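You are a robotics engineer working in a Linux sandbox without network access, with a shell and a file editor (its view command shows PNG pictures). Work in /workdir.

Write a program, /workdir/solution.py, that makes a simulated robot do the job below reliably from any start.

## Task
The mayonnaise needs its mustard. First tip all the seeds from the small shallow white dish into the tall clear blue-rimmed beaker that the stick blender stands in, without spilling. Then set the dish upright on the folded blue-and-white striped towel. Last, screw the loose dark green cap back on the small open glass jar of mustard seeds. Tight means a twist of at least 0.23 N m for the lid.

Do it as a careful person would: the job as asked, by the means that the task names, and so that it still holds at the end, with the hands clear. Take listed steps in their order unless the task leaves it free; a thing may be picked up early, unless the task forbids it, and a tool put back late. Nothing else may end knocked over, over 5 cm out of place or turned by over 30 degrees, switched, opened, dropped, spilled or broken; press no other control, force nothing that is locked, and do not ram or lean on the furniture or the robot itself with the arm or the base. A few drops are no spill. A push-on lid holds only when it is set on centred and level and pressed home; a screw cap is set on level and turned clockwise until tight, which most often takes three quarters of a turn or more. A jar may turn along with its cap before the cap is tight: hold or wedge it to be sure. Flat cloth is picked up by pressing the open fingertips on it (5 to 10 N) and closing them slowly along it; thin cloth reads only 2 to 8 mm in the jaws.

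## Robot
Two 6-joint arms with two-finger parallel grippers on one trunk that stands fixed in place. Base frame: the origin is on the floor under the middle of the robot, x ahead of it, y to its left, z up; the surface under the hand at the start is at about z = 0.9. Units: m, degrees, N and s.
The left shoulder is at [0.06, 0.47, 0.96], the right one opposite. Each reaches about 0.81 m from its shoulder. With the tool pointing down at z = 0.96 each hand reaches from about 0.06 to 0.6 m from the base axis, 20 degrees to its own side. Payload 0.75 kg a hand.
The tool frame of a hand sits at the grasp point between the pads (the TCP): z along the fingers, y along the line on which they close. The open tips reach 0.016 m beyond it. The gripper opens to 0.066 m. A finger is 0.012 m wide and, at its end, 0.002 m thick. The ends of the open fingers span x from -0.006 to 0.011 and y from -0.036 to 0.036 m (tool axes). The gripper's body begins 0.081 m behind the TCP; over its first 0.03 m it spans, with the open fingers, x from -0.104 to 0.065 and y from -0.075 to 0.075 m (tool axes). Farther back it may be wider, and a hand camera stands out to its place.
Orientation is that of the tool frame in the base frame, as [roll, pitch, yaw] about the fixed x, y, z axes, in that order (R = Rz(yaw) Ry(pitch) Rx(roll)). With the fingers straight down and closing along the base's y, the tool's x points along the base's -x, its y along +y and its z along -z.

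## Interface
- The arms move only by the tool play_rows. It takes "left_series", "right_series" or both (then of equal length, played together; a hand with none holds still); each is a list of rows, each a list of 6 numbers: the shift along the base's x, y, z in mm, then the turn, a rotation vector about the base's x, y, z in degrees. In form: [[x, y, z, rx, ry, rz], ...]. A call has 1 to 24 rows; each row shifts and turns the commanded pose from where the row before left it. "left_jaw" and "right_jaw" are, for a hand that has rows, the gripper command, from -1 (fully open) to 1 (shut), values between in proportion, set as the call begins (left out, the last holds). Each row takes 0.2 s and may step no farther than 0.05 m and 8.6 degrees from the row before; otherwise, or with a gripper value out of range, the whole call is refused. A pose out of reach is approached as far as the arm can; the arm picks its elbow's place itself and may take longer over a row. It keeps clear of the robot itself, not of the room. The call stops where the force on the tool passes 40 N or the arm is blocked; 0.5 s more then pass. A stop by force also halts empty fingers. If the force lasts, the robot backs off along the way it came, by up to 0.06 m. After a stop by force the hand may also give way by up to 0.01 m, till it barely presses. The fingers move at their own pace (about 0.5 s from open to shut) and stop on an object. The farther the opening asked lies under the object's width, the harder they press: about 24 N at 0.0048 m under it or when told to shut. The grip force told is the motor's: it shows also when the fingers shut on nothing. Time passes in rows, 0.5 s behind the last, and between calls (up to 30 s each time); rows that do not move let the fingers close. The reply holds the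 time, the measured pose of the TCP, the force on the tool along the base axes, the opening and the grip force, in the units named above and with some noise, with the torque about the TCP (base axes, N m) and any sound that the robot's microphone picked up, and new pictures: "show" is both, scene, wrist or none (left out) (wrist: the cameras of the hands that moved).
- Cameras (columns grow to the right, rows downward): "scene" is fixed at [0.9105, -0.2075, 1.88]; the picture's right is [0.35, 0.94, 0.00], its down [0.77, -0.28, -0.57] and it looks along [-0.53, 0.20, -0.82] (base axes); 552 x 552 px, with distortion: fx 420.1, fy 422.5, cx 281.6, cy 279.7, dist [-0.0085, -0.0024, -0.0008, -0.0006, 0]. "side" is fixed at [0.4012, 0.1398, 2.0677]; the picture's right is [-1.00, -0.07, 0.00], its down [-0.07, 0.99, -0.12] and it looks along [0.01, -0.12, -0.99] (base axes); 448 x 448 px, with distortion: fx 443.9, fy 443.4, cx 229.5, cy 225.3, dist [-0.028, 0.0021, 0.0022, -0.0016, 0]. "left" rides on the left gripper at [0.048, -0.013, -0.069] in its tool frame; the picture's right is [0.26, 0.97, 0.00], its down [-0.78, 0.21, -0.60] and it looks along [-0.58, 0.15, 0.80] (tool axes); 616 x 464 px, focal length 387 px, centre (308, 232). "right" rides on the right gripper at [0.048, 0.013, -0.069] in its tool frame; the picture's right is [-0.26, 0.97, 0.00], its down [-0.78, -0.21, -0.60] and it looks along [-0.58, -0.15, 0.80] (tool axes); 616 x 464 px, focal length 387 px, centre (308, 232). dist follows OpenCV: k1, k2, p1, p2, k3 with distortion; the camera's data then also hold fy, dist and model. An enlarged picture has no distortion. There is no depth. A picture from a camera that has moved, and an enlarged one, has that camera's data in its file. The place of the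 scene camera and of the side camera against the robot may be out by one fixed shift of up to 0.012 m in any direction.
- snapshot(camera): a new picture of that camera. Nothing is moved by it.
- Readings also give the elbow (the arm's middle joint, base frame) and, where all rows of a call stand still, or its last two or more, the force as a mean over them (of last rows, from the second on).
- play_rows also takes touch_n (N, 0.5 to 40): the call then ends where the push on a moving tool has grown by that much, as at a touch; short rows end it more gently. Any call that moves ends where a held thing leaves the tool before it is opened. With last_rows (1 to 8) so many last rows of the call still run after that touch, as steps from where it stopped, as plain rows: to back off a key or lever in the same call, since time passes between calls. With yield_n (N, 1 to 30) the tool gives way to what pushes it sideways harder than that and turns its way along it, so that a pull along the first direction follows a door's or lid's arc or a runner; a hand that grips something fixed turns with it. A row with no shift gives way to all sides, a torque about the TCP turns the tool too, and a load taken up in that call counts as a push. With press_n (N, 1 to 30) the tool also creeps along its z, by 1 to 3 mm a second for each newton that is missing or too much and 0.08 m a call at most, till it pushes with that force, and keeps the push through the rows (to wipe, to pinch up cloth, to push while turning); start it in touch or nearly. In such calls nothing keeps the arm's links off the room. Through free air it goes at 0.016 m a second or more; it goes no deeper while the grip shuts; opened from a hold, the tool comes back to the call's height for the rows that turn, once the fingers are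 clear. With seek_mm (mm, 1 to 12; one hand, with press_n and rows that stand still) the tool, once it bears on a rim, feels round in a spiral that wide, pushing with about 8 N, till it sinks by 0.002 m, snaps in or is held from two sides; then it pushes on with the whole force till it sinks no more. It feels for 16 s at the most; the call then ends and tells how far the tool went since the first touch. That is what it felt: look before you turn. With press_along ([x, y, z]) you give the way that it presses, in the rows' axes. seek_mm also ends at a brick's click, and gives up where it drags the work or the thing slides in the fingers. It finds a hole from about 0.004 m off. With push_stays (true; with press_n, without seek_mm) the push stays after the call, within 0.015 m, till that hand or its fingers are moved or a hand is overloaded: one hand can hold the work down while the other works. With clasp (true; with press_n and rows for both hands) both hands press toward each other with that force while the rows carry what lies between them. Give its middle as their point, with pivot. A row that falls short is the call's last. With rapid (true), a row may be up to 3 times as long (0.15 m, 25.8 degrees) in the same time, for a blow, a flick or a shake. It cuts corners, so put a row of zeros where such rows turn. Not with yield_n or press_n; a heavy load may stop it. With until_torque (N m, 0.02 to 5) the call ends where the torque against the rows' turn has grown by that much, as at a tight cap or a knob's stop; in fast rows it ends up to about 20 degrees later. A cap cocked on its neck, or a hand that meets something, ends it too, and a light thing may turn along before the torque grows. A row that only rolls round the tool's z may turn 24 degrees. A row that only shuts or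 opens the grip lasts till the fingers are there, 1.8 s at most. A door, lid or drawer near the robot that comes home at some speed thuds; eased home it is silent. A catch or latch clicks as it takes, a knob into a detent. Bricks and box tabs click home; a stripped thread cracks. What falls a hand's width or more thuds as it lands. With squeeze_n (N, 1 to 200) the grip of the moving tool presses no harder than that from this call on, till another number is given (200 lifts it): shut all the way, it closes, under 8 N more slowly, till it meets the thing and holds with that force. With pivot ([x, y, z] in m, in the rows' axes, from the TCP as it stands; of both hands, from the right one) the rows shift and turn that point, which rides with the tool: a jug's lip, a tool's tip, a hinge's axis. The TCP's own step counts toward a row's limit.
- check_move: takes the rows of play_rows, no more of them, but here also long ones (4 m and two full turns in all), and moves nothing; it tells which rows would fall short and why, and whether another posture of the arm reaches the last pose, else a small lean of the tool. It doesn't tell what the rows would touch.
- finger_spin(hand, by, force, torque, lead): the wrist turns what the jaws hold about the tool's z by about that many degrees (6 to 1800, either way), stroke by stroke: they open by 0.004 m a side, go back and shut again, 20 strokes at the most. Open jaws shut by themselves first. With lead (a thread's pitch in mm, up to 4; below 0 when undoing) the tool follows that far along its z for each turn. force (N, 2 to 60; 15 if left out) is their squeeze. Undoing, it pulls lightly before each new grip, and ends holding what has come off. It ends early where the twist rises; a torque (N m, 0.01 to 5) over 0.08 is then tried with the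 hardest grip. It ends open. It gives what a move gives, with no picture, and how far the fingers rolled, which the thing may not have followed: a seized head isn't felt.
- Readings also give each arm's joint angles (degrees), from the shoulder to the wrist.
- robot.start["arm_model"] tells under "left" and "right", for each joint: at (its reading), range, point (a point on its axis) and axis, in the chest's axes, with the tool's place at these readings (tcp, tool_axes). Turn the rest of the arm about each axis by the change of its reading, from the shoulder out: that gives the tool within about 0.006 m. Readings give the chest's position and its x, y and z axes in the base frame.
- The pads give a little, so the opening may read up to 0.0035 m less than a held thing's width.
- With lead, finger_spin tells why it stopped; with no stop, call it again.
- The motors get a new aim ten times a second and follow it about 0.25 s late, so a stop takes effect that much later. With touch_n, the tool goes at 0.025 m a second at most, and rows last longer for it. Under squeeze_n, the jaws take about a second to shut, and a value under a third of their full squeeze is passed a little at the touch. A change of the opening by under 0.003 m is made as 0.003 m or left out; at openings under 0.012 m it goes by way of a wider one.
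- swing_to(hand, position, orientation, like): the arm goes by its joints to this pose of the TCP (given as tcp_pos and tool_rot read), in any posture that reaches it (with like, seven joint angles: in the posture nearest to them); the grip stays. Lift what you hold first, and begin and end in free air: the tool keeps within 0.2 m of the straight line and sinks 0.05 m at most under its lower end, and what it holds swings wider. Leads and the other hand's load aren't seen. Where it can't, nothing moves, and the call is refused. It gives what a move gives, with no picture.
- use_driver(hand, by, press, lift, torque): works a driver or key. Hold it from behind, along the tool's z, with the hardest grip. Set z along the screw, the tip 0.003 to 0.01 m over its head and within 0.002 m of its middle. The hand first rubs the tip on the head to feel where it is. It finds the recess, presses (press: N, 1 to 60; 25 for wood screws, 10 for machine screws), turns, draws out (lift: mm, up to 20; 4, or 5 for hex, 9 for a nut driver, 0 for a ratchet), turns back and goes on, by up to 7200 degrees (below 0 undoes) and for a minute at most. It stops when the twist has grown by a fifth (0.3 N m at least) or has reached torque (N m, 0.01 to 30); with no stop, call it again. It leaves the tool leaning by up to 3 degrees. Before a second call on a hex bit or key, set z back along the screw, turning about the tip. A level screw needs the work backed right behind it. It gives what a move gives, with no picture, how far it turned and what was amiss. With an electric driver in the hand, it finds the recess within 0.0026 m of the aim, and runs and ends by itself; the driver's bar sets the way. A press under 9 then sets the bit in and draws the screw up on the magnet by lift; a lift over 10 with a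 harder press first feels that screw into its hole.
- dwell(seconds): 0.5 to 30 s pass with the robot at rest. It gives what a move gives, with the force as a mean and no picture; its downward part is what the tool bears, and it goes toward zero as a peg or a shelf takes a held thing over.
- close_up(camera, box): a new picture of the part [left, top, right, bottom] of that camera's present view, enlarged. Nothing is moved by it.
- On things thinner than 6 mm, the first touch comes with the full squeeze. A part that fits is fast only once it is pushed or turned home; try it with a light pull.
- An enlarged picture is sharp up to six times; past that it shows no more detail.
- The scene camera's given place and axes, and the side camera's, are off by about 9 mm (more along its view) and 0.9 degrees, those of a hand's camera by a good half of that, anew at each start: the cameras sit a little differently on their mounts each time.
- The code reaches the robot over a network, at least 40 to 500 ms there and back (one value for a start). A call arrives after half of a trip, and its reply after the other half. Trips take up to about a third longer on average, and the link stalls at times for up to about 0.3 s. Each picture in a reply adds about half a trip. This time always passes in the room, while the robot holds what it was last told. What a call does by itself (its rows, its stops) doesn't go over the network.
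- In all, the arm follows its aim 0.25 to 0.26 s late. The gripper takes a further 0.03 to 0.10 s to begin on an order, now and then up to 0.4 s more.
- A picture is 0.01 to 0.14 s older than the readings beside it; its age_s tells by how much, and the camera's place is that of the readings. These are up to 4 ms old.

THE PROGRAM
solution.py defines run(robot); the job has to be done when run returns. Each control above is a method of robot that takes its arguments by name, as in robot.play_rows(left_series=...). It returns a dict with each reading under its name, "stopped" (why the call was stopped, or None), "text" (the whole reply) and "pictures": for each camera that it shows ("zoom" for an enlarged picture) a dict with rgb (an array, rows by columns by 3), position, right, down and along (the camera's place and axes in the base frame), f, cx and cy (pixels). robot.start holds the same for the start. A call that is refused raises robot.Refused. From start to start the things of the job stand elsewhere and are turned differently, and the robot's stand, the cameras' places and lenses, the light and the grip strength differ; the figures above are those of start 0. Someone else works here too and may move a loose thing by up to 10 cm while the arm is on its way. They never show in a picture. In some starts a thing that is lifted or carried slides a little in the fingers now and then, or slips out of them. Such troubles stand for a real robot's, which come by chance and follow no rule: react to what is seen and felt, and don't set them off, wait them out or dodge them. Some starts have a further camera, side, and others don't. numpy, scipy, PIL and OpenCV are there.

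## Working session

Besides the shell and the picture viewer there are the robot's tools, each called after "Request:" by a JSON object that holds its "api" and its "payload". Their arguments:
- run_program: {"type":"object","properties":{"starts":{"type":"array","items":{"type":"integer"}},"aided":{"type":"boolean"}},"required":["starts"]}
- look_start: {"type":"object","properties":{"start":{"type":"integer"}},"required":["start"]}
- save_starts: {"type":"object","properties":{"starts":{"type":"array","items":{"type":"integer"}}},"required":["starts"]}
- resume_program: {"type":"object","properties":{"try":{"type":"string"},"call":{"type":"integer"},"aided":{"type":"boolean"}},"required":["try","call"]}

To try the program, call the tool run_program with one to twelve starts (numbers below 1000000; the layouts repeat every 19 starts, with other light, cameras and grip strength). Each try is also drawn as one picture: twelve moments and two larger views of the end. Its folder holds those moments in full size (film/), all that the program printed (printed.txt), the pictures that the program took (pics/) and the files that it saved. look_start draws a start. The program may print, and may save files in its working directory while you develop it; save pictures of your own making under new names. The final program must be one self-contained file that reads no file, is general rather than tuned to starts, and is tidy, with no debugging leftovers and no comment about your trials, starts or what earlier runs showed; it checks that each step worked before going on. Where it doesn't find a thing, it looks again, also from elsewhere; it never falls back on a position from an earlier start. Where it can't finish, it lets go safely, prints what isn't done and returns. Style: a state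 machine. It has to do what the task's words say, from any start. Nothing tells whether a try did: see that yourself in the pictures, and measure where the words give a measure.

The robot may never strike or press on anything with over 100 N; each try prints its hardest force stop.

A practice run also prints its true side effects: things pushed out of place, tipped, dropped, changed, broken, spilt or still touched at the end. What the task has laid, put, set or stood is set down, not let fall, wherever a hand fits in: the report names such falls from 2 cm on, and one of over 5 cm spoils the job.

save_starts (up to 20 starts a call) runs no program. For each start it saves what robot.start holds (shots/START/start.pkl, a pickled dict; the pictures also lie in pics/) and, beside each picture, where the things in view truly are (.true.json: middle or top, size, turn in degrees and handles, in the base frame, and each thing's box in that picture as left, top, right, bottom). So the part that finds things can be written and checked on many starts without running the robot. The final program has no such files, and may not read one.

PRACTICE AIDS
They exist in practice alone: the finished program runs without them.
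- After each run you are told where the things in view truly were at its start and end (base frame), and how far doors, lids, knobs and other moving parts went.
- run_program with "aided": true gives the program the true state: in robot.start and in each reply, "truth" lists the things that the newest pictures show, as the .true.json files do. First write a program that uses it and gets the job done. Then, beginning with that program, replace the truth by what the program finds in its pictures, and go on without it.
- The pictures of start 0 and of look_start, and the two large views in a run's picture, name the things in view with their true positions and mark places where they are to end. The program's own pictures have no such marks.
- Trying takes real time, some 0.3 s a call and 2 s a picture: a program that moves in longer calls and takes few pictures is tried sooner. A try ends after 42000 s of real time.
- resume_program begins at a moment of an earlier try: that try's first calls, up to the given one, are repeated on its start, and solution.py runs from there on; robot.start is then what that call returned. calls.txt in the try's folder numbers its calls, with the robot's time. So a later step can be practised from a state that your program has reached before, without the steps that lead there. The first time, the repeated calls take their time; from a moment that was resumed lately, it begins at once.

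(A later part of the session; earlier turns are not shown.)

View /workdir/dev/m.png

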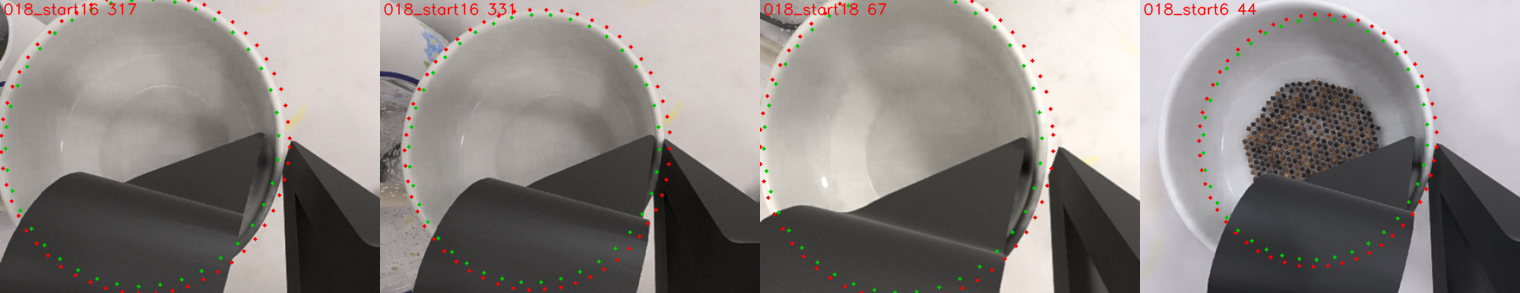

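```bash
cd /workdir && wc -l src/*.py && cat src/80_job.py
```

```text
  108 src/10_geometry.py
   97 src/15_kinematics.py
  101 src/20_view.py
  226 src/30_outline.py
   57 src/35_handcam.py
  147 src/40_finders.py
  136 src/50_world.py
   96 src/60_room.py
  200 src/65_arm.py
  142 src/70_eyes.py
  163 src/75_plans.py
  560 src/80_job.py
 2033 total
# --------------------------------------------------------------------------------------
# The job, as a state machine. Each state is a method that returns the next state.
# --------------------------------------------------------------------------------------

State = enum.Enum("State", "SURVEY PINCH_DISH CARRY_DISH POUR SET_DISH PASS_DISH CHECK_DISH HOLD_JAR SIGHT_NECK "
                           "GRIP_CAP CARRY_CAP CENTRE_CAP SEAT_CAP SCREW_CAP UNSCREW_CAP TIGHTEN_CAP RELEASE_JAR "
                           "PARK RECOVER GIVE_UP DONE")
MOST_VISITS, MOST_POURS = 14, 3
LEAST_PINCH_DEPTH = 0.006
CAP_OPENING, TIGHT, LEAST_TURN, MOST_TURN = 0.054, 0.23, 150.0, 900.0
HELD_WIDTH = {"dish": (0.0008, 0.014), "jar": (0.036, 0.048), "cap": (0.031, 0.043)}


class Job:
    def __init__(self, robot):
        self.link, self.world = Link(robot), World()
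        self.arms = {hand: Arm(hand, self.link, self.world) for hand in HANDS}
        self.left, self.right = self.arms["left"], self.arms["right"]
        self.eyes = Eyes(self.link, self.world, self.arms)
        self.dish_arm = self.left
        self.dish_is_empty = self.dish_is_set = self.cap_is_on = self.cap_is_tight = False
        self.tilting = self.jar_home = self.stroke_start = self.neck_sighting = None
        self.pours, self.turned, self.idle_twist = 0, 0.0, 0.0

    def run(self, state):
        visits = collections.Counter()
        while state is not State.DONE:
            visits[state] += 1
            if visits[state] > MOST_VISITS:
                state = State.GIVE_UP
            try:
                state = getattr(self, state.name.lower())()
            except Trouble as trouble:
                print(f"{state.name}: {trouble}")
                state = State.RECOVER
        for part, done in (("tipping all the seeds into the beaker", self.dish_is_empty),
                           ("setting the dish on the towel", self.dish_is_set),
                           ("screwing the cap tight", self.cap_is_tight)):
            print(f"{'Done' if done else 'Not done'}: {part}.")

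    # ---- Steps that several states share ----

    def room(self, arm, ignore=(), width=None, load=None):
        held = [] if arm.load is None else [arm.load.name]
        body = hand_balls(arm.hand, arm.width if width is None else width, load or arm.load)
        return Room(self.world, arm.hand, body, self.arms[OTHER[arm.hand]].balls(), [*ignore, *held])

    def go_to_rest(self, arm):
        if np.abs(arm.joints_read - arm.rest).max() > 10:
            arm.travel(self.room(arm), arm.rest, within=0.03)

    def search(self, name):
        """Look for the thing with all cameras, with the free arms in one place after another."""
        for arm, swing in ((self.left, -35), (self.left, -58), (self.left, -12), (self.left, 35),
                           (self.right, 50), (self.right, 28)):
            if arm.load is None:
                arm.travel(self.room(arm), arm.rest + [swing, 12, -14, 0, 6, 0], within=0.03)
                found = self.eyes.glance(arm, name) or self.eyes.spot(name)
                if arm is self.right:
                    self.go_to_rest(arm)
                if found:
                    return
        raise Trouble(f"the {name} is nowhere to be seen")

    def inspect(self, arm, name):
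        """Have a close look at the thing with the hand's camera."""
        if arm.width < 0.06:
            arm.set_jaws(FULL_OPENING)
        for distance in (0.2, 0.26, 0.17):
            room = self.room(arm)
            middle = self.world.place(name) + PATCHES[name][0] * UP
            q = lookout(room, self.world.mount[arm.hand], middle, arm.joints, distance)
            if q is not None:
                arm.travel(room, q, within=0.02)
                if self.eyes.glance(arm, name):
                    return
                if not self.eyes.spot(name):
                    self.search(name)
        raise Trouble(f"the {arm.hand} hand gets no good look at the {name}")

    def has_moved(self, arm, name):
        before = self.world.place(name)
        if not self.eyes.glance(arm, name, 0.012):
            self.eyes.spot(name)
        return norm(self.world.place(name) - before) > 0.012

    def hover(self, arm, tool, heights, least=0.012):
        """Go to the lowest of these heights over the pose at which the hand is well clear."""
        room = self.room(arm)
        q = postures(arm.hand, pose(np.outer(heights, UP)) @ tool)[0]
        clear = np.isfinite(room.cost(q, least))
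        if not clear.any():
            raise Trouble(f"the {arm.hand} hand has no room to come down")
        arm.travel(room, q[clear.argmax()])

    @staticmethod
    def holds(arm):
        least, most = HELD_WIDTH[arm.load.name]
        return least < arm.width < most

    def check_load(self, arm):
        """Make sure that the hand still holds its load, and see how that sits now."""
        if not self.holds(arm):
            raise Trouble(f"the {arm.load.name} isn't in the {arm.hand} hand")
        self.eyes.load_seen(arm)

    @staticmethod
    def close_on(arm, name, frame):
        """Shut the fingers softly, which centres the thing in that pose between them, then grip it hard."""
        arm.set_jaws(0, squeeze_n=2)
        arm.set_jaws(arm.width + 0.002, squeeze_n=FULL_SQUEEZE)
        arm.set_jaws(0)
        least, most = HELD_WIDTH[name]
        if not least < arm.width < most:
            raise Trouble(f"the fingers have missed the {name}")
        arm.take(name, inverse(arm.tool) @ frame)

    def put_down(self, arm, place):
        """Stand the load level on the place below it, and let go."""
        down = arm.holding_at(place)
        arm.move(shifted(down, 0.008 * UP), 0.012, within=0.003, tries=2)
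        arm.move(down, 0.005, within=0.002, tries=1)
        self.world.set_moved(arm.load.name, pose(place))
        arm.let_go(arm.width + 0.015)

    def set_aside(self, arm, dislike):
        """Stand the load on a bare place with room round it and a low dislike, keeping it upright on the way."""
        room, in_hand = self.room(arm), arm.load.frame
        places = np.array([(x, y, self.world.counter_z) for x, y in PLAN[::10, ::10].reshape(-1, 2)])
        gaps = self.world.gaps_round(arm.load.name, places)
        for i in ranked(np.where(gaps > 0.012, dislike(places) - 2 * np.minimum(gaps, 0.05), np.inf), 40):
            q, place = way_to_set_down(room, [places[i]], in_hand, arm.joints)
            if q is None:
                continue
            path = level_carry(room, in_hand, arm.joints, q)
            if path is not None:
                arm.follow(path, 0.018)
            elif self.world.poured:
                arm.travel(room, q)
            else:
                continue
            self.check_load(arm)
            self.put_down(arm, place)
            return
        raise Trouble(f"there is no place to leave the {arm.load.name}")

    def back_off(self, arm):
        """Draw the open hand away from what it stands round: a level one backward, any other upward."""
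        if self.room(arm).clearance(arm.joints) < 0.012:
            along = arm.tool[:3, 2]
            away = 0.012 * UP - 0.065 * along * [1, 1, 0] if along[2] > -0.35 else 0.03 * UP
            path = [arm.joints]
            for tool in straight(arm.tool, shifted(arm.tool, away), 0.004):
                path.append(joints_near(arm.hand, path[-1], tool))
            arm.follow(path, 0.012)

    # ---- Finding everything ----

    def survey(self):
        for arm in self.arms.values():
            if arm.hand not in self.world.mount:
                self.eyes.calibrate(arm)
        for name in [name for name in THINGS if not self.eyes.spot(name, cameras=2)]:
            self.search(name)
        for name in ("beaker", "cap", "jar"):
            self.inspect(self.left, name)
        return State.PINCH_DISH

    # ---- The seeds and the dish ----

    def best_pinch(self, arm):
        """The grip and the posture for taking the dish, if there are any; by choice such that it can be poured."""
        room, options = self.room(arm, ["dish", "towel"], PINCH_OPENING), []
        for grip, dislike in RIM_GRIPS:
            loaded, pours = self.room(arm, ["dish"], 0.005, Load("dish", inverse(grip))), [(100, None)]
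            if arm is self.left and not self.world.poured:
                pours += ways_to_pour(self.world, loaded, inverse(grip))
            pinches = ways_to_pinch(room, self.world.place("dish"), grip, arm.joints)
            options += [(dislike + a + b, grip, q, tilting, loaded) for a, q in pinches for b, tilting in pours]
        for _, grip, q, tilting, loaded in sorted(options, key=lambda option: option[0]):
            if tilting is None or level_carry(loaded, inverse(grip), q, tilting[0]) is not None:
                return grip, q
        return None, None

    def change_hands(self):
        self.go_to_rest(self.dish_arm)
        self.dish_arm = self.arms[OTHER[self.dish_arm.hand]]
        return State.PINCH_DISH

    def pinch_dish(self):
        arm = self.dish_arm
        self.inspect(arm, "dish")
        grip, q = self.best_pinch(arm)
        if grip is None:
            return self.change_hands()
        facing = (tool_pose(arm.hand, q) @ inverse(grip))[:3, :3]

        def over_rim(height):
            return pose(self.world.place("dish") + height * UP, facing) @ grip

        self.hover(arm, over_rim(0), [0.05, 0.07, 0.1, 0.13])
        if self.has_moved(arm, "dish"):
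            return State.PINCH_DISH
        arm.set_jaws(PINCH_OPENING)
        arm.move(over_rim(0.024), 0.012, within=0.002)
        if self.has_moved(arm, "dish"):
            return State.RECOVER
        arm.move(over_rim(0), 0.008, within=0.0013)
        self.close_on(arm, "dish", arm.tool @ inverse(grip))
        arm.rise(0.03, 0.008)
        self.check_pinch(arm)
        if self.world.poured:
            return State.SET_DISH
        return State.CARRY_DISH if arm is self.left else State.PASS_DISH

    def check_pinch(self, arm):
        self.check_load(arm)
        if pinch_depth(arm.load.frame) < LEAST_PINCH_DEPTH:
            raise Trouble("the dish has slid to the fingertips")

    def carry_dish(self):
        arm = self.left
        self.eyes.spot("beaker")
        room = self.room(arm)
        for _, self.tilting in ways_to_pour(self.world, room, arm.load.frame):
            path = level_carry(room, arm.load.frame, arm.joints, self.tilting[0])
            if path is not None:
                break
        else:
            raise Trouble("there is no way to pour with this grip")
        planned = arm.load.frame
        arm.follow(path, 0.018)
        self.check_pinch(arm)
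        slid = norm(change_between(planned, arm.load.frame)[:3]) > 0.005
        return State.CARRY_DISH if self.has_moved(arm, "beaker") or slid else State.POUR

    def pour(self):
        arm = self.left
        arm.follow(self.tilting[:14], 0.02)
        arm.settle(self.tilting[13], 0.004, tries=2)
        arm.follow(self.tilting[14:], 0.011, pause=6)
        arm.follow(self.tilting[::-1], 0.03)
        self.check_load(arm)
        self.pours += 1
        self.dish_is_empty = self.eyes.seeds_left(arm) < 1
        self.world.poured = self.dish_is_empty or self.pours == MOST_POURS
        return State.SET_DISH if self.world.poured else State.CARRY_DISH

    def set_dish(self):
        arm = self.dish_arm
        self.eyes.spot("towel")
        towel = self.world.place("towel")
        inward = unit((SHOULDER[arm.hand] - towel) * [1, 1, 0])
        places = [towel + TOWEL_HEIGHT * UP + off * inward for off in np.linspace(0, 0.028, 5)]
        q, place = way_to_set_down(self.room(arm, ["towel"]), places, arm.load.frame, arm.joints)
        if q is None:
            return State.PASS_DISH
        arm.travel(self.room(arm), q)
        self.check_load(arm)
        if self.has_moved(arm, "towel"):
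            return State.SET_DISH
        self.put_down(arm, place)
        arm.rise(0.045)
        return State.CHECK_DISH

    def pass_dish(self):
        """Leave the dish where the other hand can take it."""
        arm = self.dish_arm
        self.set_aside(arm, lambda places: np.max([norm(places - shoulder) for shoulder in SHOULDER.values()], axis=0))
        arm.rise(0.045)
        return self.change_hands()

    def dish_is_on_towel(self):
        self.eyes.spot("towel")
        return norm((self.world.place("dish") - self.world.place("towel"))[:2]) < 0.04

    def check_dish(self):
        self.inspect(self.dish_arm, "dish")
        self.go_to_rest(self.dish_arm)
        self.dish_is_set = self.dish_is_on_towel()
        if not self.dish_is_set:
            return State.PINCH_DISH
        return State.PARK if self.cap_is_tight else State.HOLD_JAR

    # ---- The jar and its cap ----

    def best_hold(self):
        """The nearest place to the jar's own where the right hand can hold it for the left, and how."""
        home, options = self.world.place("jar"), []
        holding = self.room(self.right, ["jar"], FULL_OPENING)
        for distance in np.arange(0, 0.22, 0.015):
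            for place in home + distance * heading(ALL_ROUND[::2] if distance else ALL_ROUND[:1]):
                gaps = self.world.gaps_round("jar", np.linspace(home, place, 9))
                if gaps.min() >= min(gaps[0], 0.012):
                    options += [(cost + self.capping_cost(place, q[-1]) + 25 * distance + (distance > 0),
                                 place, side, q[0]) for cost, side, q in ways_to_hold_jar(holding, home, place)]
            best = min(options, key=lambda option: option[0], default=[np.inf])
            if best[0] < 25 * distance + 3.5:
                break
        if not np.isfinite(best[0]):
            raise Trouble("the jar can't be held where both hands reach it")
        return best[1:]

    def capping_cost(self, place, holding):
        """How hard the left hand's work would be with the jar held there by the right arm in that posture."""
        body, jar = hand_balls("left", CAP_OPENING), Load("jar", inverse(tool_pose("right", holding)) @ pose(place))
        over_jar, over_cap = (Room(self.world, "left", body, arm_balls("right", holding, hand_balls("right", 0.043, load)),
                                   ["jar", "cap"]) for load in (None, jar))
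        cost, _ = way_to_screw(over_jar, pose(place + 0.008 * heading(azimuth_of(place - SHOULDER["left"]))))
        if np.isfinite(cost) and not self.cap_is_on:
            cost += way_to_reach_cap(over_cap, self.world.frames["cap"], self.left.rest, 0.04)[0]
        return cost

    def hold_jar(self):
        arm = self.right
        self.go_to_rest(self.left)
        self.inspect(arm, "jar")
        place, side, q = self.best_hold()
        shift = place - self.world.place("jar")
        arm.travel(self.room(arm), q - 4 * LOWER)
        if self.has_moved(arm, "jar"):
            return State.HOLD_JAR
        arm.move(before_jar(self.world.place("jar"), side), 0.012, within=0.003)
        if self.has_moved(arm, "jar"):
            return State.HOLD_JAR
        self.jar_home = self.world.place("jar")
        arm.move(jar_grip(self.jar_home + 0.006 * UP, side), 0.012, tries=0)
        arm.move(jar_grip(self.jar_home, side), 0.006, within=0.0015)
        self.close_on(arm, "jar", pose(self.jar_home))
        if shift.any():
            self.shift_jar(shift)
        arm.set_jaws(0, bearing=0.7)
        return State.SIGHT_NECK

    def shift_jar(self, shift):
        arm, start = self.right, self.right.tool
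        arm.move(shifted(start, 0.007 * UP), 0.005, within=0.003)
        arm.move(shifted(start, 0.007 * UP + shift), 0.01, within=0.003)
        arm.move(shifted(start, shift - 0.001 * UP), 0.005, within=0.002, tries=2)
        self.world.set_moved("jar", pose(arm.held[:3, 3]))

    def sight_neck(self):
        """Look at the held jar from three sides, in the posture in which the cap will be set on."""
        arm = self.left
        self.world.set_moved("jar", self.world.frames["jar"])
        self.eyes.spot("jar")
        _, self.stroke_start = way_to_screw(self.room(arm, ["jar"], CAP_OPENING), self.world.frames["jar"])
        if self.stroke_start is None:
            raise Trouble("the left hand has no room over the jar")
        arm.set_jaws(FULL_OPENING)
        self.hover(arm, cap_grip(self.world.frames["jar"], self.stroke_start), [CAP_HOVER], 0.006)
        cap = self.eyes.cap_near(self.world.frames["jar"] @ pose(CAP_SET_ON * UP))
        self.cap_is_on = cap is not None
        if self.cap_is_on:
            self.note_jar(cap[:3, 3] - CAP_SET_ON * UP)
            return State.SCREW_CAP
        fits = []
        for roll in (0, STROKE / 2, STROKE / 2):
            arm.follow([arm.joints + roll * ROLL], 0.04)
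            fits.append(fitted(self.eyes.view(arm.hand), SHAPES["jar"], self.world.frames["jar"], 0.008, 0.2))
        places = np.array([fit.place for fit in fits if fit.match > 0.5 and fit.shown > 0.3])
        if len(places) < 2 or np.sort(norm((places - np.median(places, axis=0))[:, :2]))[1] > 0.0015:
            raise Trouble("the jar's neck doesn't show clearly")
        self.note_jar(np.median(places, axis=0))
        self.idle_twist += self.twist()
        return State.GRIP_CAP

    def note_jar(self, place):
        self.neck_sighting = self.left.joints_read, apply(inverse(self.left.tool), place)

    def sighted_jar(self):
        """The held jar's pose by the left arm's own measure, so that the errors of its joints cancel."""
        joints_read, in_tool = self.neck_sighting
        return pose(apply(tool_pose("left", joints_read + self.world.joint_errors("left")), in_tool))

    def grip_cap(self):
        arm = self.left
        self.inspect(arm, "cap")
        _, side = way_to_reach_cap(self.room(arm, ["cap"], CAP_OPENING), self.world.frames["cap"], arm.joints, 0.04)
        if side is None:
            raise Trouble("the left hand finds no way to take the cap")

        def over_cap(height):
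            return shifted(cap_grip(self.world.frames["cap"], side, 0.0015), height * UP)

        self.hover(arm, over_cap(0), [0.035, 0.06, 0.1])
        if self.has_moved(arm, "cap"):
            return State.GRIP_CAP
        arm.set_jaws(CAP_OPENING)
        arm.move(over_cap(0.02), 0.012, within=0.002)
        if self.has_moved(arm, "cap"):
            return State.RECOVER
        arm.move(over_cap(0), 0.008, within=0.0015)
        self.close_on(arm, "cap", self.world.frames["cap"])
        arm.rise(0.03)
        self.check_load(arm)
        return State.CARRY_CAP

    def carry_cap(self):
        arm = self.left
        self.hover(arm, cap_grip(self.sighted_jar(), self.stroke_start), CAP_HOVER + np.arange(0.002, 0.02, 0.006), 0.005)
        self.check_load(arm)
        return State.CENTRE_CAP

    def bring_cap_to(self, height, step, tries=0):
        """Move the held cap to this height on the jar's axis."""
        self.left.move(self.left.holding_at(apply(self.sighted_jar(), height * UP)), step, within=0.001, tries=tries)

    def cap_over_jar(self):
        """Where the held cap is, from the jar's foot."""
        self.check_load(self.left)
        return self.left.held[:3, 3] - self.sighted_jar()[:3, 3]

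    def centre_cap(self):
        """Line the cap up just over the neck by the right hand's camera, which sees both from below."""
        for attempt in range(4):
            self.bring_cap_to(CAP_OVER_RIM, 0.005, tries=2)
            cap = self.cap_over_jar()
            offset = self.eyes.cap_beside_neck(cap[2])
            if offset is not None:
                self.note_jar(apply(self.sighted_jar(), cap * [1, 1, 0] - offset))
                if norm(offset) < 0.0008 + 0.0002 * attempt:
                    break
        return State.SEAT_CAP

    def seat_cap(self):
        """Lower the cap over the neck. Where it bears on the rim instead, stir it until it drops."""
        arm = self.left
        for height, limit in ((0.094, 0.0975), (CAP_SET_ON - 0.001, 0.0945)):
            self.bring_cap_to(height, 0.003)
            cap = self.cap_over_jar()
            for radius in (0.0017, 0.0032):
                if cap[2] > limit:
                    arm.stir(radius)
                    cap = self.cap_over_jar()
            if cap[2] > limit or tilt_of(arm.held) > 8:
                self.note_jar(apply(self.sighted_jar(), np.clip(cap[2] - CAP_ON_RIM, -0.002, 0.002) * UP))
                arm.rise(CAP_OVER_RIM - height, 0.005)
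                return State.CENTRE_CAP
            self.note_jar(apply(self.sighted_jar(), cap * [1, 1, 0]))
        self.cap_is_on, self.turned = True, 0.0
        return State.SCREW_CAP

    def regrip_cap(self, azimuth):
        """Let go of the cap on the jar, roll the hand to that azimuth and take it again."""
        arm, on_jar = self.left, self.sighted_jar() @ pose(CAP_SET_ON * UP)
        arm.let_go(CAP_OPENING)
        start = postures(arm.hand, cap_grip(on_jar, azimuth))[0]
        arm.follow([arm.joints + (start - arm.joints) * ROLL], 0.04)
        cap = self.eyes.cap_near(on_jar)
        if cap is None:
            raise Trouble("the cap doesn't show on the jar")
        level = pose(apply(cap, SHAPES["cap"].height / 2 * UP) - SHAPES["cap"].height / 2 * UP)
        self.note_jar(np.r_[level[:2, 3], self.sighted_jar()[2, 3]])
        arm.move(cap_grip(level, azimuth), 0.005, within=0.0012, tries=3)
        self.close_on(arm, "cap", cap)

    def turn_cap(self, angle, **options):
        """Turn the gripped cap along its thread, clockwise from above; True if that was stopped."""
        arm, before = self.left, self.left.joints
        end = joints_near(arm.hand, before, shifted(arm.tool, -THREAD_PITCH * angle / 360 * UP))
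        stopped = arm.follow([end + angle * ROLL], 0.02, pause=3, **options)
        self.turned += (arm.joints - before) @ ROLL
        return bool(stopped)

    def twist(self):
        """The torque with which the left hand turns the cap."""
        return -self.left.reading("moment") @ self.left.tool_read[:3, 2] - self.idle_twist

    def screw_cap(self):
        self.regrip_cap(self.stroke_start)
        if self.turn_cap(STROKE, until_torque=0.15):
            return State.TIGHTEN_CAP if self.turned > LEAST_TURN else State.UNSCREW_CAP
        if self.turned > MOST_TURN:
            raise Trouble("the cap's thread doesn't take")
        return State.SCREW_CAP

    def unscrew_cap(self):
        """Back off a cap that has jammed before it was down."""
        self.regrip_cap(self.stroke_start - STROKE)
        self.turn_cap(-STROKE)
        if self.turned > -20:
            return State.UNSCREW_CAP
        self.turned = 0.0
        return State.SCREW_CAP

    def tighten_cap(self):
        """Turn on in small steps until the twist is well over what is asked, or grows no more."""
        self.regrip_cap(self.stroke_start)
        twists = []
        while len(twists) < 30 and np.sum(np.array(twists) > TIGHT) < 9:
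            self.turn_cap(2.0)
            twists.append(self.twist())
            if len(twists) > 1 and min(twists[-2:]) > 1.55 * TIGHT:
                break
        reached = max(map(min, twists, twists[1:]))
        if reached < 1.15 * TIGHT:
            raise Trouble(f"the cap took a twist of only {reached:.2f} N m")
        print(f"The cap is tightened with {reached:.2f} N m after {self.turned:.0f} degrees.")
        self.cap_is_tight = True
        self.left.let_go(CAP_OPENING)
        self.left.rise(0.028)
        return State.RELEASE_JAR

    def release_jar(self):
        arm = self.right
        self.go_to_rest(self.left)
        back = (self.jar_home - arm.held[:3, 3]) * [1, 1, 0]
        if norm(back) > 0.02:
            self.shift_jar(back)
        arm.set_jaws(0, squeeze_n=2)
        arm.let_go(FULL_OPENING)
        self.back_off(arm)
        return State.PARK

    # ---- Ending, and getting out of trouble ----

    def park(self):
        for arm in self.arms.values():
            self.go_to_rest(arm)
        if self.eyes.spot("dish") and not self.dish_is_on_towel():
            self.dish_is_set = False
            return State.PINCH_DISH
        return State.DONE

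    def free_hand(self, arm):
        """Leave what the hand holds standing safely, and draw the hand back."""
        arm.play([arm.aim] * 4)
        if arm.load is not None and not self.holds(arm):
            self.world.set_moved(arm.load.name, pose([*arm.held[:2, 3], self.world.counter_z]))
        elif arm.load is not None and arm.load.name != "jar" and not (arm.load.name == "cap" and self.cap_is_on):
            handy = SHOULDER[arm.hand] + 0.36 * X
            self.set_aside(arm, lambda places: norm(places - handy) + 0.7 * norm(places - arm.held[:3, 3]))
        arm.let_go(min(arm.width + 0.02, FULL_OPENING))
        self.back_off(arm)

    def recover(self):
        self.free_hand(self.left)
        if self.right.load is None or self.right.load.name != "jar" or not self.holds(self.right):
            self.free_hand(self.right)
            self.go_to_rest(self.right)
        if len(self.world.frames) < len(THINGS):
            return State.SURVEY
        if not self.dish_is_set:
            return State.PINCH_DISH
        if self.right.load is None:
            return State.PARK if self.cap_is_tight else State.HOLD_JAR
        return State.RELEASE_JAR if self.cap_is_tight else State.SIGHT_NECK

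    def give_up(self):
        for step, arm in itertools.product((self.free_hand, self.go_to_rest), self.arms.values()):
            try:
                step(arm)
            except Trouble as trouble:
                print(f"GIVE_UP: {trouble}")
        return State.DONE


def run(robot):
    Job(robot).run(State.SURVEY)
```

```bash
cd /workdir && cat src/70_eyes.py src/40_finders.py
```

```text
# --------------------------------------------------------------------------------------
# Looking
# --------------------------------------------------------------------------------------

LEAST_COLOUR = {"dish": 0.3, "jar": 0.25, "cap": 0.5, "beaker": 0.15, "towel": 0.0}
ROCKING = {"dish": 3.0, "cap": 1.5}    # degrees by which a held thing may lean against a finger
LEAST_MATCH = {"dish": 0.85, "jar": 0.7, "cap": 0.8, "beaker": 0.65, "towel": 0.8}


class Eyes:
    def __init__(self, link, world, arms):
        self.link, self.world, self.arms = link, world, arms
        views = {camera: View(picture, camera) for camera, picture in link.readings["pictures"].items()}
        self.fixed = {camera: views[camera] for camera in ("scene", "side") if camera in views}
        self.nominal = {hand: inverse(arms[hand].tool_read) @ views[hand].given for hand in HANDS}
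        world.front = max(counter_front(view) for view in self.fixed.values())

    def calibrate(self, arm):
        shots = []
        for opening in (0.05, FULL_OPENING):
            arm.set_jaws(opening, show="wrist")
            shots.append((View(self.link.readings["pictures"][arm.hand]), arm.width))
        mount, share = camera_mount(arm.hand, self.nominal[arm.hand], shots)
        self.world.mount[arm.hand] = mount
        return share

    def view(self, camera, box=None, hide_arms=True):
        """A new picture, with the camera where it truly is and the robot masked out."""
        if box is None:
            view = View(self.link.call("snapshot", camera=camera)["pictures"][camera], camera)
        else:
            view = View(self.link.call("close_up", camera=camera, box=box)["pictures"]["zoom"], camera)
        if camera in HANDS:
            tool_read = view.given @ inverse(self.nominal[camera])
            view.joints_read = joints_near(camera, self.arms[camera].joints_read, tool_read)
            self.world.change_posture(camera, view.joints_read)
        view.frame = self.world.camera_frame(view)
        for hand, arm in self.arms.items():
            if hand == camera:
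                hide_fingers(view, hand, self.tool_of(view), arm.width)
            elif hide_arms:
                view.hide_balls(arm.balls())
        return view

    def tool_of(self, view):
        return view.frame @ inverse(self.world.mount[view.camera])

    def enlarged(self, camera, point, radius):
        """The part of a fixed camera's view round that point; None if it lies outside."""
        whole = self.fixed[camera]
        whole.frame = self.world.camera_frame(whole)
        middle = whole.project(point)
        if np.any(middle < 5) or np.any(middle > whole.size - 5):
            return None
        half = int(np.clip(radius * whole.scale_at(point), whole.size[0] / 12, whole.size[1] / 3))
        middle = np.clip(middle.astype(int), half, whole.size - half)
        return self.view(camera, np.r_[middle - half, middle + half].tolist())

    def sighted(self, name, view, guess, doubt):
        """Whether the view shows the thing standing near the guess. The world learns from it."""
        world, known = self.world, name in self.world.frames
        if name == "towel":
            fit = towel_fit(view, guess)
        else:
            fit = fitted(view, SHAPES[name], pose([*guess[:2], world.counter_z + world.support(name, guess)]), doubt)
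        if known and norm(fit.place - world.place(name)) < 0.015:
            alike = fit.match > 0.6 and fit.shown > 0.3
        else:
            emptied = name == "dish" and world.poured
            alike = (fit.match > LEAST_MATCH[name] - 0.08 * known and fit.shown > 0.5
                     and (emptied or colour_share(view, name, fit.frame) >= LEAST_COLOUR[name]))
        if not alike:
            return False
        moved = not known or world.seems_moved(name, view, fit)
        if moved and known and view.camera in HANDS:
            # The arm may err instead; a fixed camera can tell.
            moved = not self.spot(name)
        if not world.take_in(name, view, fit, moved):
            return False
        if name == "beaker":
            world.lean_votes += blender_votes(view, world.place(name), world.leans)
        return True

    def guesses(self, name, view):
        """Where to look for the thing: where it was last, then where its colours show."""
        places = likely_places(view, name, self.world.counter_z, 5)
        if name not in self.world.frames:
            return places
        last = self.world.place(name)
        return [last] + [place for place in places if 0.015 < norm(place - last) < 0.2]

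    def spot(self, name, cameras=1):
        """Look for the thing with the fixed cameras, until so many of them have seen it."""
        seen = 0
        for camera in self.fixed:
            whole = self.view(camera)
            for guess in self.guesses(name, whole)[:1 if seen else None]:
                radius, height = FOOTPRINT[name]
                view = whole if name == "towel" else self.enlarged(camera, guess + 0.7 * height * UP, 0.06 + radius)
                if view is not None and self.sighted(name, view, guess, 0.035):
                    seen += 1
                    break
            if seen == cameras:
                break
        return seen > 0

    def glance(self, arm, name, doubt=0.025):
        """Look for the thing with the hand's camera, from where the hand is."""
        view = self.view(arm.hand)
        if arm.load is not None and arm.load.name != name:
            view.hide_hull(SHAPES[arm.load.name].body(self.tool_of(view) @ arm.load.frame))
        return any(self.sighted(name, view, guess, doubt) for guess in self.guesses(name, view))

    def load_seen(self, arm):
        """Find anew how the held thing sits in the fingers; False if it doesn't show there."""
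        view, name = self.view(arm.hand, hide_arms=False), arm.load.name
        tool = self.tool_of(view)
        fit = fitted_in_hand(view, SHAPES[name], tool @ arm.load.taken, tool @ pose(FINGERTIP), ROCKING[name])
        if fit.match < 0.4 or fit.shown < 0.1:
            return False
        arm.load = arm.load._replace(frame=inverse(tool) @ fit.frame)
        return True

    def seeds_left(self, arm):
        view = self.view(arm.hand, hide_arms=False)
        return seed_count(view, self.tool_of(view) @ arm.load.frame)

    def cap_beside_neck(self, height):
        """How far the cap, at that height on the held jar, is off its neck; None if the right hand can't see."""
        view = self.view("right", hide_arms=False)
        jar = fitted(view, SHAPES["jar"], self.tool_of(view) @ self.arms["right"].load.frame, 0.006, 3.0)
        view.hide_hull(apply(jar.frame, SHAPES["jar"].parts[1][0]), 3)
        offset, clearness = mouth_offset(view, apply(jar.frame, height * UP))
        return offset if jar.match > 0.5 and clearness > 0.36 else None

    def cap_near(self, guess):
        """The cap's pose close to the guess, seen from the left hand; None if it doesn't show there."""
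        view = self.view("left", hide_arms=False)
        fit = fitted(view, SHAPES["cap"], guess, 0.01, 8.0)
        return fit.frame if fit.match > 0.6 and colour_share(view, "cap", fit.frame) > 0.4 else None


# --------------------------------------------------------------------------------------
# Finding things by their colours, on a plan of the counter drawn from one picture
# --------------------------------------------------------------------------------------

PLAN_STEP = 0.002
PLAN = np.stack(np.meshgrid(np.arange(0.15, 0.95, PLAN_STEP), np.arange(-0.62, 0.66, PLAN_STEP)), -1)
TOWEL_SIDE, TOWEL_HEIGHT = 0.161, 0.016
# The blender leans out over the beaker's rim: (distance from the beaker's axis, height, radius).
BLENDER = np.array([(0.040, 0.15, 0.009), (0.044, 0.165, 0.009)]
                   + [(0.058 + 0.25 * (z - 0.19), z, 0.031) for z in np.arange(0.19, 0.37, 0.02)])


def ramp(values, low, high):
    return np.clip((values - low) / (high - low), 0, 1).astype(np.float32)


def telltale(view, name):
    """From 0 to 1 for each pixel: how much it has the colour that gives the thing away."""
    level = view.grey + 0.3
    if name == "cap":
        return ramp(view.teal / level, 0.04, 0.12)
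    if name == "jar":
        return ramp(view.amber / level, 0.12, 0.25)
    if name == "dish":
        tinted = np.maximum(np.maximum(view.teal, view.blue), 0.5 * view.amber) / level
        return ramp(blurred(view.grey, 0.8), 0.68, 0.52) * ramp(blurred(tinted, 1.5), 0.15, 0.09)
    if name == "beaker":
        return ramp(view.blue / level, 0.015, 0.1)
    return ramp(view.blue / level, 0.08, 0.18)


# The telltale patch of each thing: (its height, radii that it fills, radii that it leaves bare).
PATCHES = {
    "cap": (0.012, (0, 0.017), [(0.03, 0.045)]),
    "jar": (0.068, (0, 0.016), [(0.035, 0.05)]),
    "dish": (0.008, (0, 0.018), [(0.031, 0.042)]),
    "beaker": (0.153, (0.0495, 0.0545), [(0.038, 0.046), (0.058, 0.066)]),
    "towel": (TOWEL_HEIGHT, (0, 0.075), [(0.12, 0.135)]),
}


def on_plan(view, image, z, plan=PLAN):
    pixels = view.project(np.concatenate([plan, np.full(plan.shape[:2] + (1,), z)], -1))
    return sampled(image * view.free, pixels)


def counter_front(view):
    """The x at which the pale counter begins."""
    pale = on_plan(view, ramp(view.grey, 0.5, 0.7), COUNTER_Z)[np.abs(PLAN[:, 0, 1]) < 0.3]
    return PLAN[0, np.argmax(pale.mean(0) > 0.5), 0]


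def likely_places(view, name, counter_z, count=3):
    """The places on the counter where the picture most suggests the thing, best first."""
    height, filled, bare = PATCHES[name]
    cells = int(bare[-1][1] / PLAN_STEP)
    radii = np.hypot(*np.mgrid[-cells:cells + 1, -cells:cells + 1]) * PLAN_STEP
    inside = (radii >= filled[0]) & (radii <= filled[1])
    outside = np.any([(radii >= a) & (radii <= b) for a, b in bare], axis=0)
    score = cv2.filter2D(on_plan(view, telltale(view, name), counter_z + height), -1,
                         inside / inside.sum() - outside / outside.sum())
    places = []
    while len(places) < count and score.max() > 0.12:
        best = PLAN[np.unravel_index(score.argmax(), score.shape)]
        places.append(np.r_[best, counter_z])
        score[norm(PLAN - best) < 1.5 * bare[-1][1]] = 0
    return places


def mouth_offset(view, point):
    """How far beside the point the cap's mouth lies, seen from below, and how clearly its rim shows."""
    span = np.linspace(-0.007, 0.007, 71)
    offsets = np.stack(np.meshgrid(span, span, [0.0]), -1).reshape(-1, 1, 3)
    toward_eye = azimuth_of(view.frame[:3, 3] - point)

    def contrast(image, on_rim, beside, arc):
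        rim, other = (view.project(point + offsets + radius * heading(toward_eye + arc)) for radius in (on_rim, beside))
        return ((sampled(image, rim) - sampled(image, other)) * sampled(view.free, other)).mean(1)

    lighter_than_liner = contrast(ramp(blurred(view.colour[..., 1], 1), 0.08, 0.3), 0.0176, 0.0168, np.r_[-60:61:3])
    greener_than_room = contrast(ramp(blurred(view.teal, 1), 0.01, 0.05), 0.0189, 0.0199, np.r_[-115:-80:2, 81:116:2])
    score = 0.75 * lighter_than_liner + 0.5 * greener_than_room
    return offsets[score.argmax(), 0], score.max()


def seed_count(view, dish):
    """About how many seeds show as dark specks in the dish."""
    inside = np.zeros_like(view.free)
    floor = view.project(apply(dish, np.vstack([ring(0.022, 0.006), ring(0.03, 0.014)])))
    cv2.fillConvexPoly(inside, cv2.convexHull(floor.astype(np.int32)), 1.0)
    seed = 0.0017 * view.scale_at(dish[:3, 3])
    grey = blurred(view.grey, 1.0)
    without_specks = cv2.morphologyEx(grey, cv2.MORPH_CLOSE, np.ones((int(3.5 * seed),) * 2))
    return np.sum((grey < 0.75 * without_specks) * inside * view.free) / seed ** 2


def colour_share(view, name, frame):
    """How much of its telltale patch a thing in this pose shows."""
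    height, (inner, outer), _ = PATCHES[name]
    patch = np.vstack([ring(r, height) for r in np.linspace(inner, outer, 6)[1:-1]])
    pixels = view.project(apply(frame, patch))
    free = sampled(view.free, pixels)
    return np.sum(sampled(telltale(view, name), pixels) * free) / max(free.sum(), 1)


def towel_fit(view, guess):
    """The square that covers most blue stripes and least bare counter; hidden parts count for nothing."""
    span = np.arange(-0.24, 0.24, PLAN_STEP)
    plan = np.stack(np.meshgrid(span, span), -1) + guess[:2]
    z = guess[2] + TOWEL_HEIGHT / 2
    blue = on_plan(view, telltale(view, "towel"), z, plan)
    cloth = cv2.morphologyEx(blue, cv2.MORPH_CLOSE, cv2.getStructuringElement(cv2.MORPH_ELLIPSE, (11, 11)))
    known = np.maximum(on_plan(view, ramp(view.grey, 0.45, 0.6), z, plan), cloth)
    evidence = cloth - known * (1 - cloth)
    grid = np.mgrid[-60:61, -60:61].transpose(1, 2, 0)[..., ::-1] * PLAN_STEP
    best = None
    for yaw in range(0, 90, 5):
        square = (np.abs(grid @ about(2, yaw)[:2, :2]).max(2) < TOWEL_SIDE / 2).astype(np.float32)
        square /= square.sum()
        score = cv2.filter2D(evidence, -1, square, borderType=cv2.BORDER_CONSTANT) - 0.05 * norm(plan - guess[:2])
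        if best is None or score.max() > best[0].max():
            best = score, square
    score, square = best
    cell = np.unravel_index(score.argmax(), score.shape)
    shown, covered, striped = (cv2.filter2D(layer, -1, square)[cell] for layer in (known, cloth, blue))
    alike = plan[score > score.max() - 0.02]
    information = np.zeros((6, 6))
    information[:2, :2] = np.linalg.inv(np.cov(alike.T, bias=True) + 0.005 ** 2 * np.eye(2))
    match = covered / max(shown, 0.01) * (0.4 < striped / max(covered, 0.01) < 0.93)
    return Fit(pose(np.r_[alike.mean(0), guess[2]]), match, shown, information)


def blender_spheres(beaker, azimuth):
    centres = beaker + BLENDER[:, :1] * heading(azimuth) + BLENDER[:, 1:2] * UP
    return centres, BLENDER[:, 2]


def blender_votes(view, beaker, azimuths):
    """For each way that the blender might lean, how dark the picture is where its body would be."""
    dark = ramp(view.grey, 0.55, 0.35) - 0.5
    votes = []
    for azimuth in azimuths:
        body = blender_spheres(beaker, azimuth)[0][3:, None] + ring(0.022, 0, 12)
        votes.append(sampled(dark * view.free, view.project(body)).mean())
    return np.array(votes)
```

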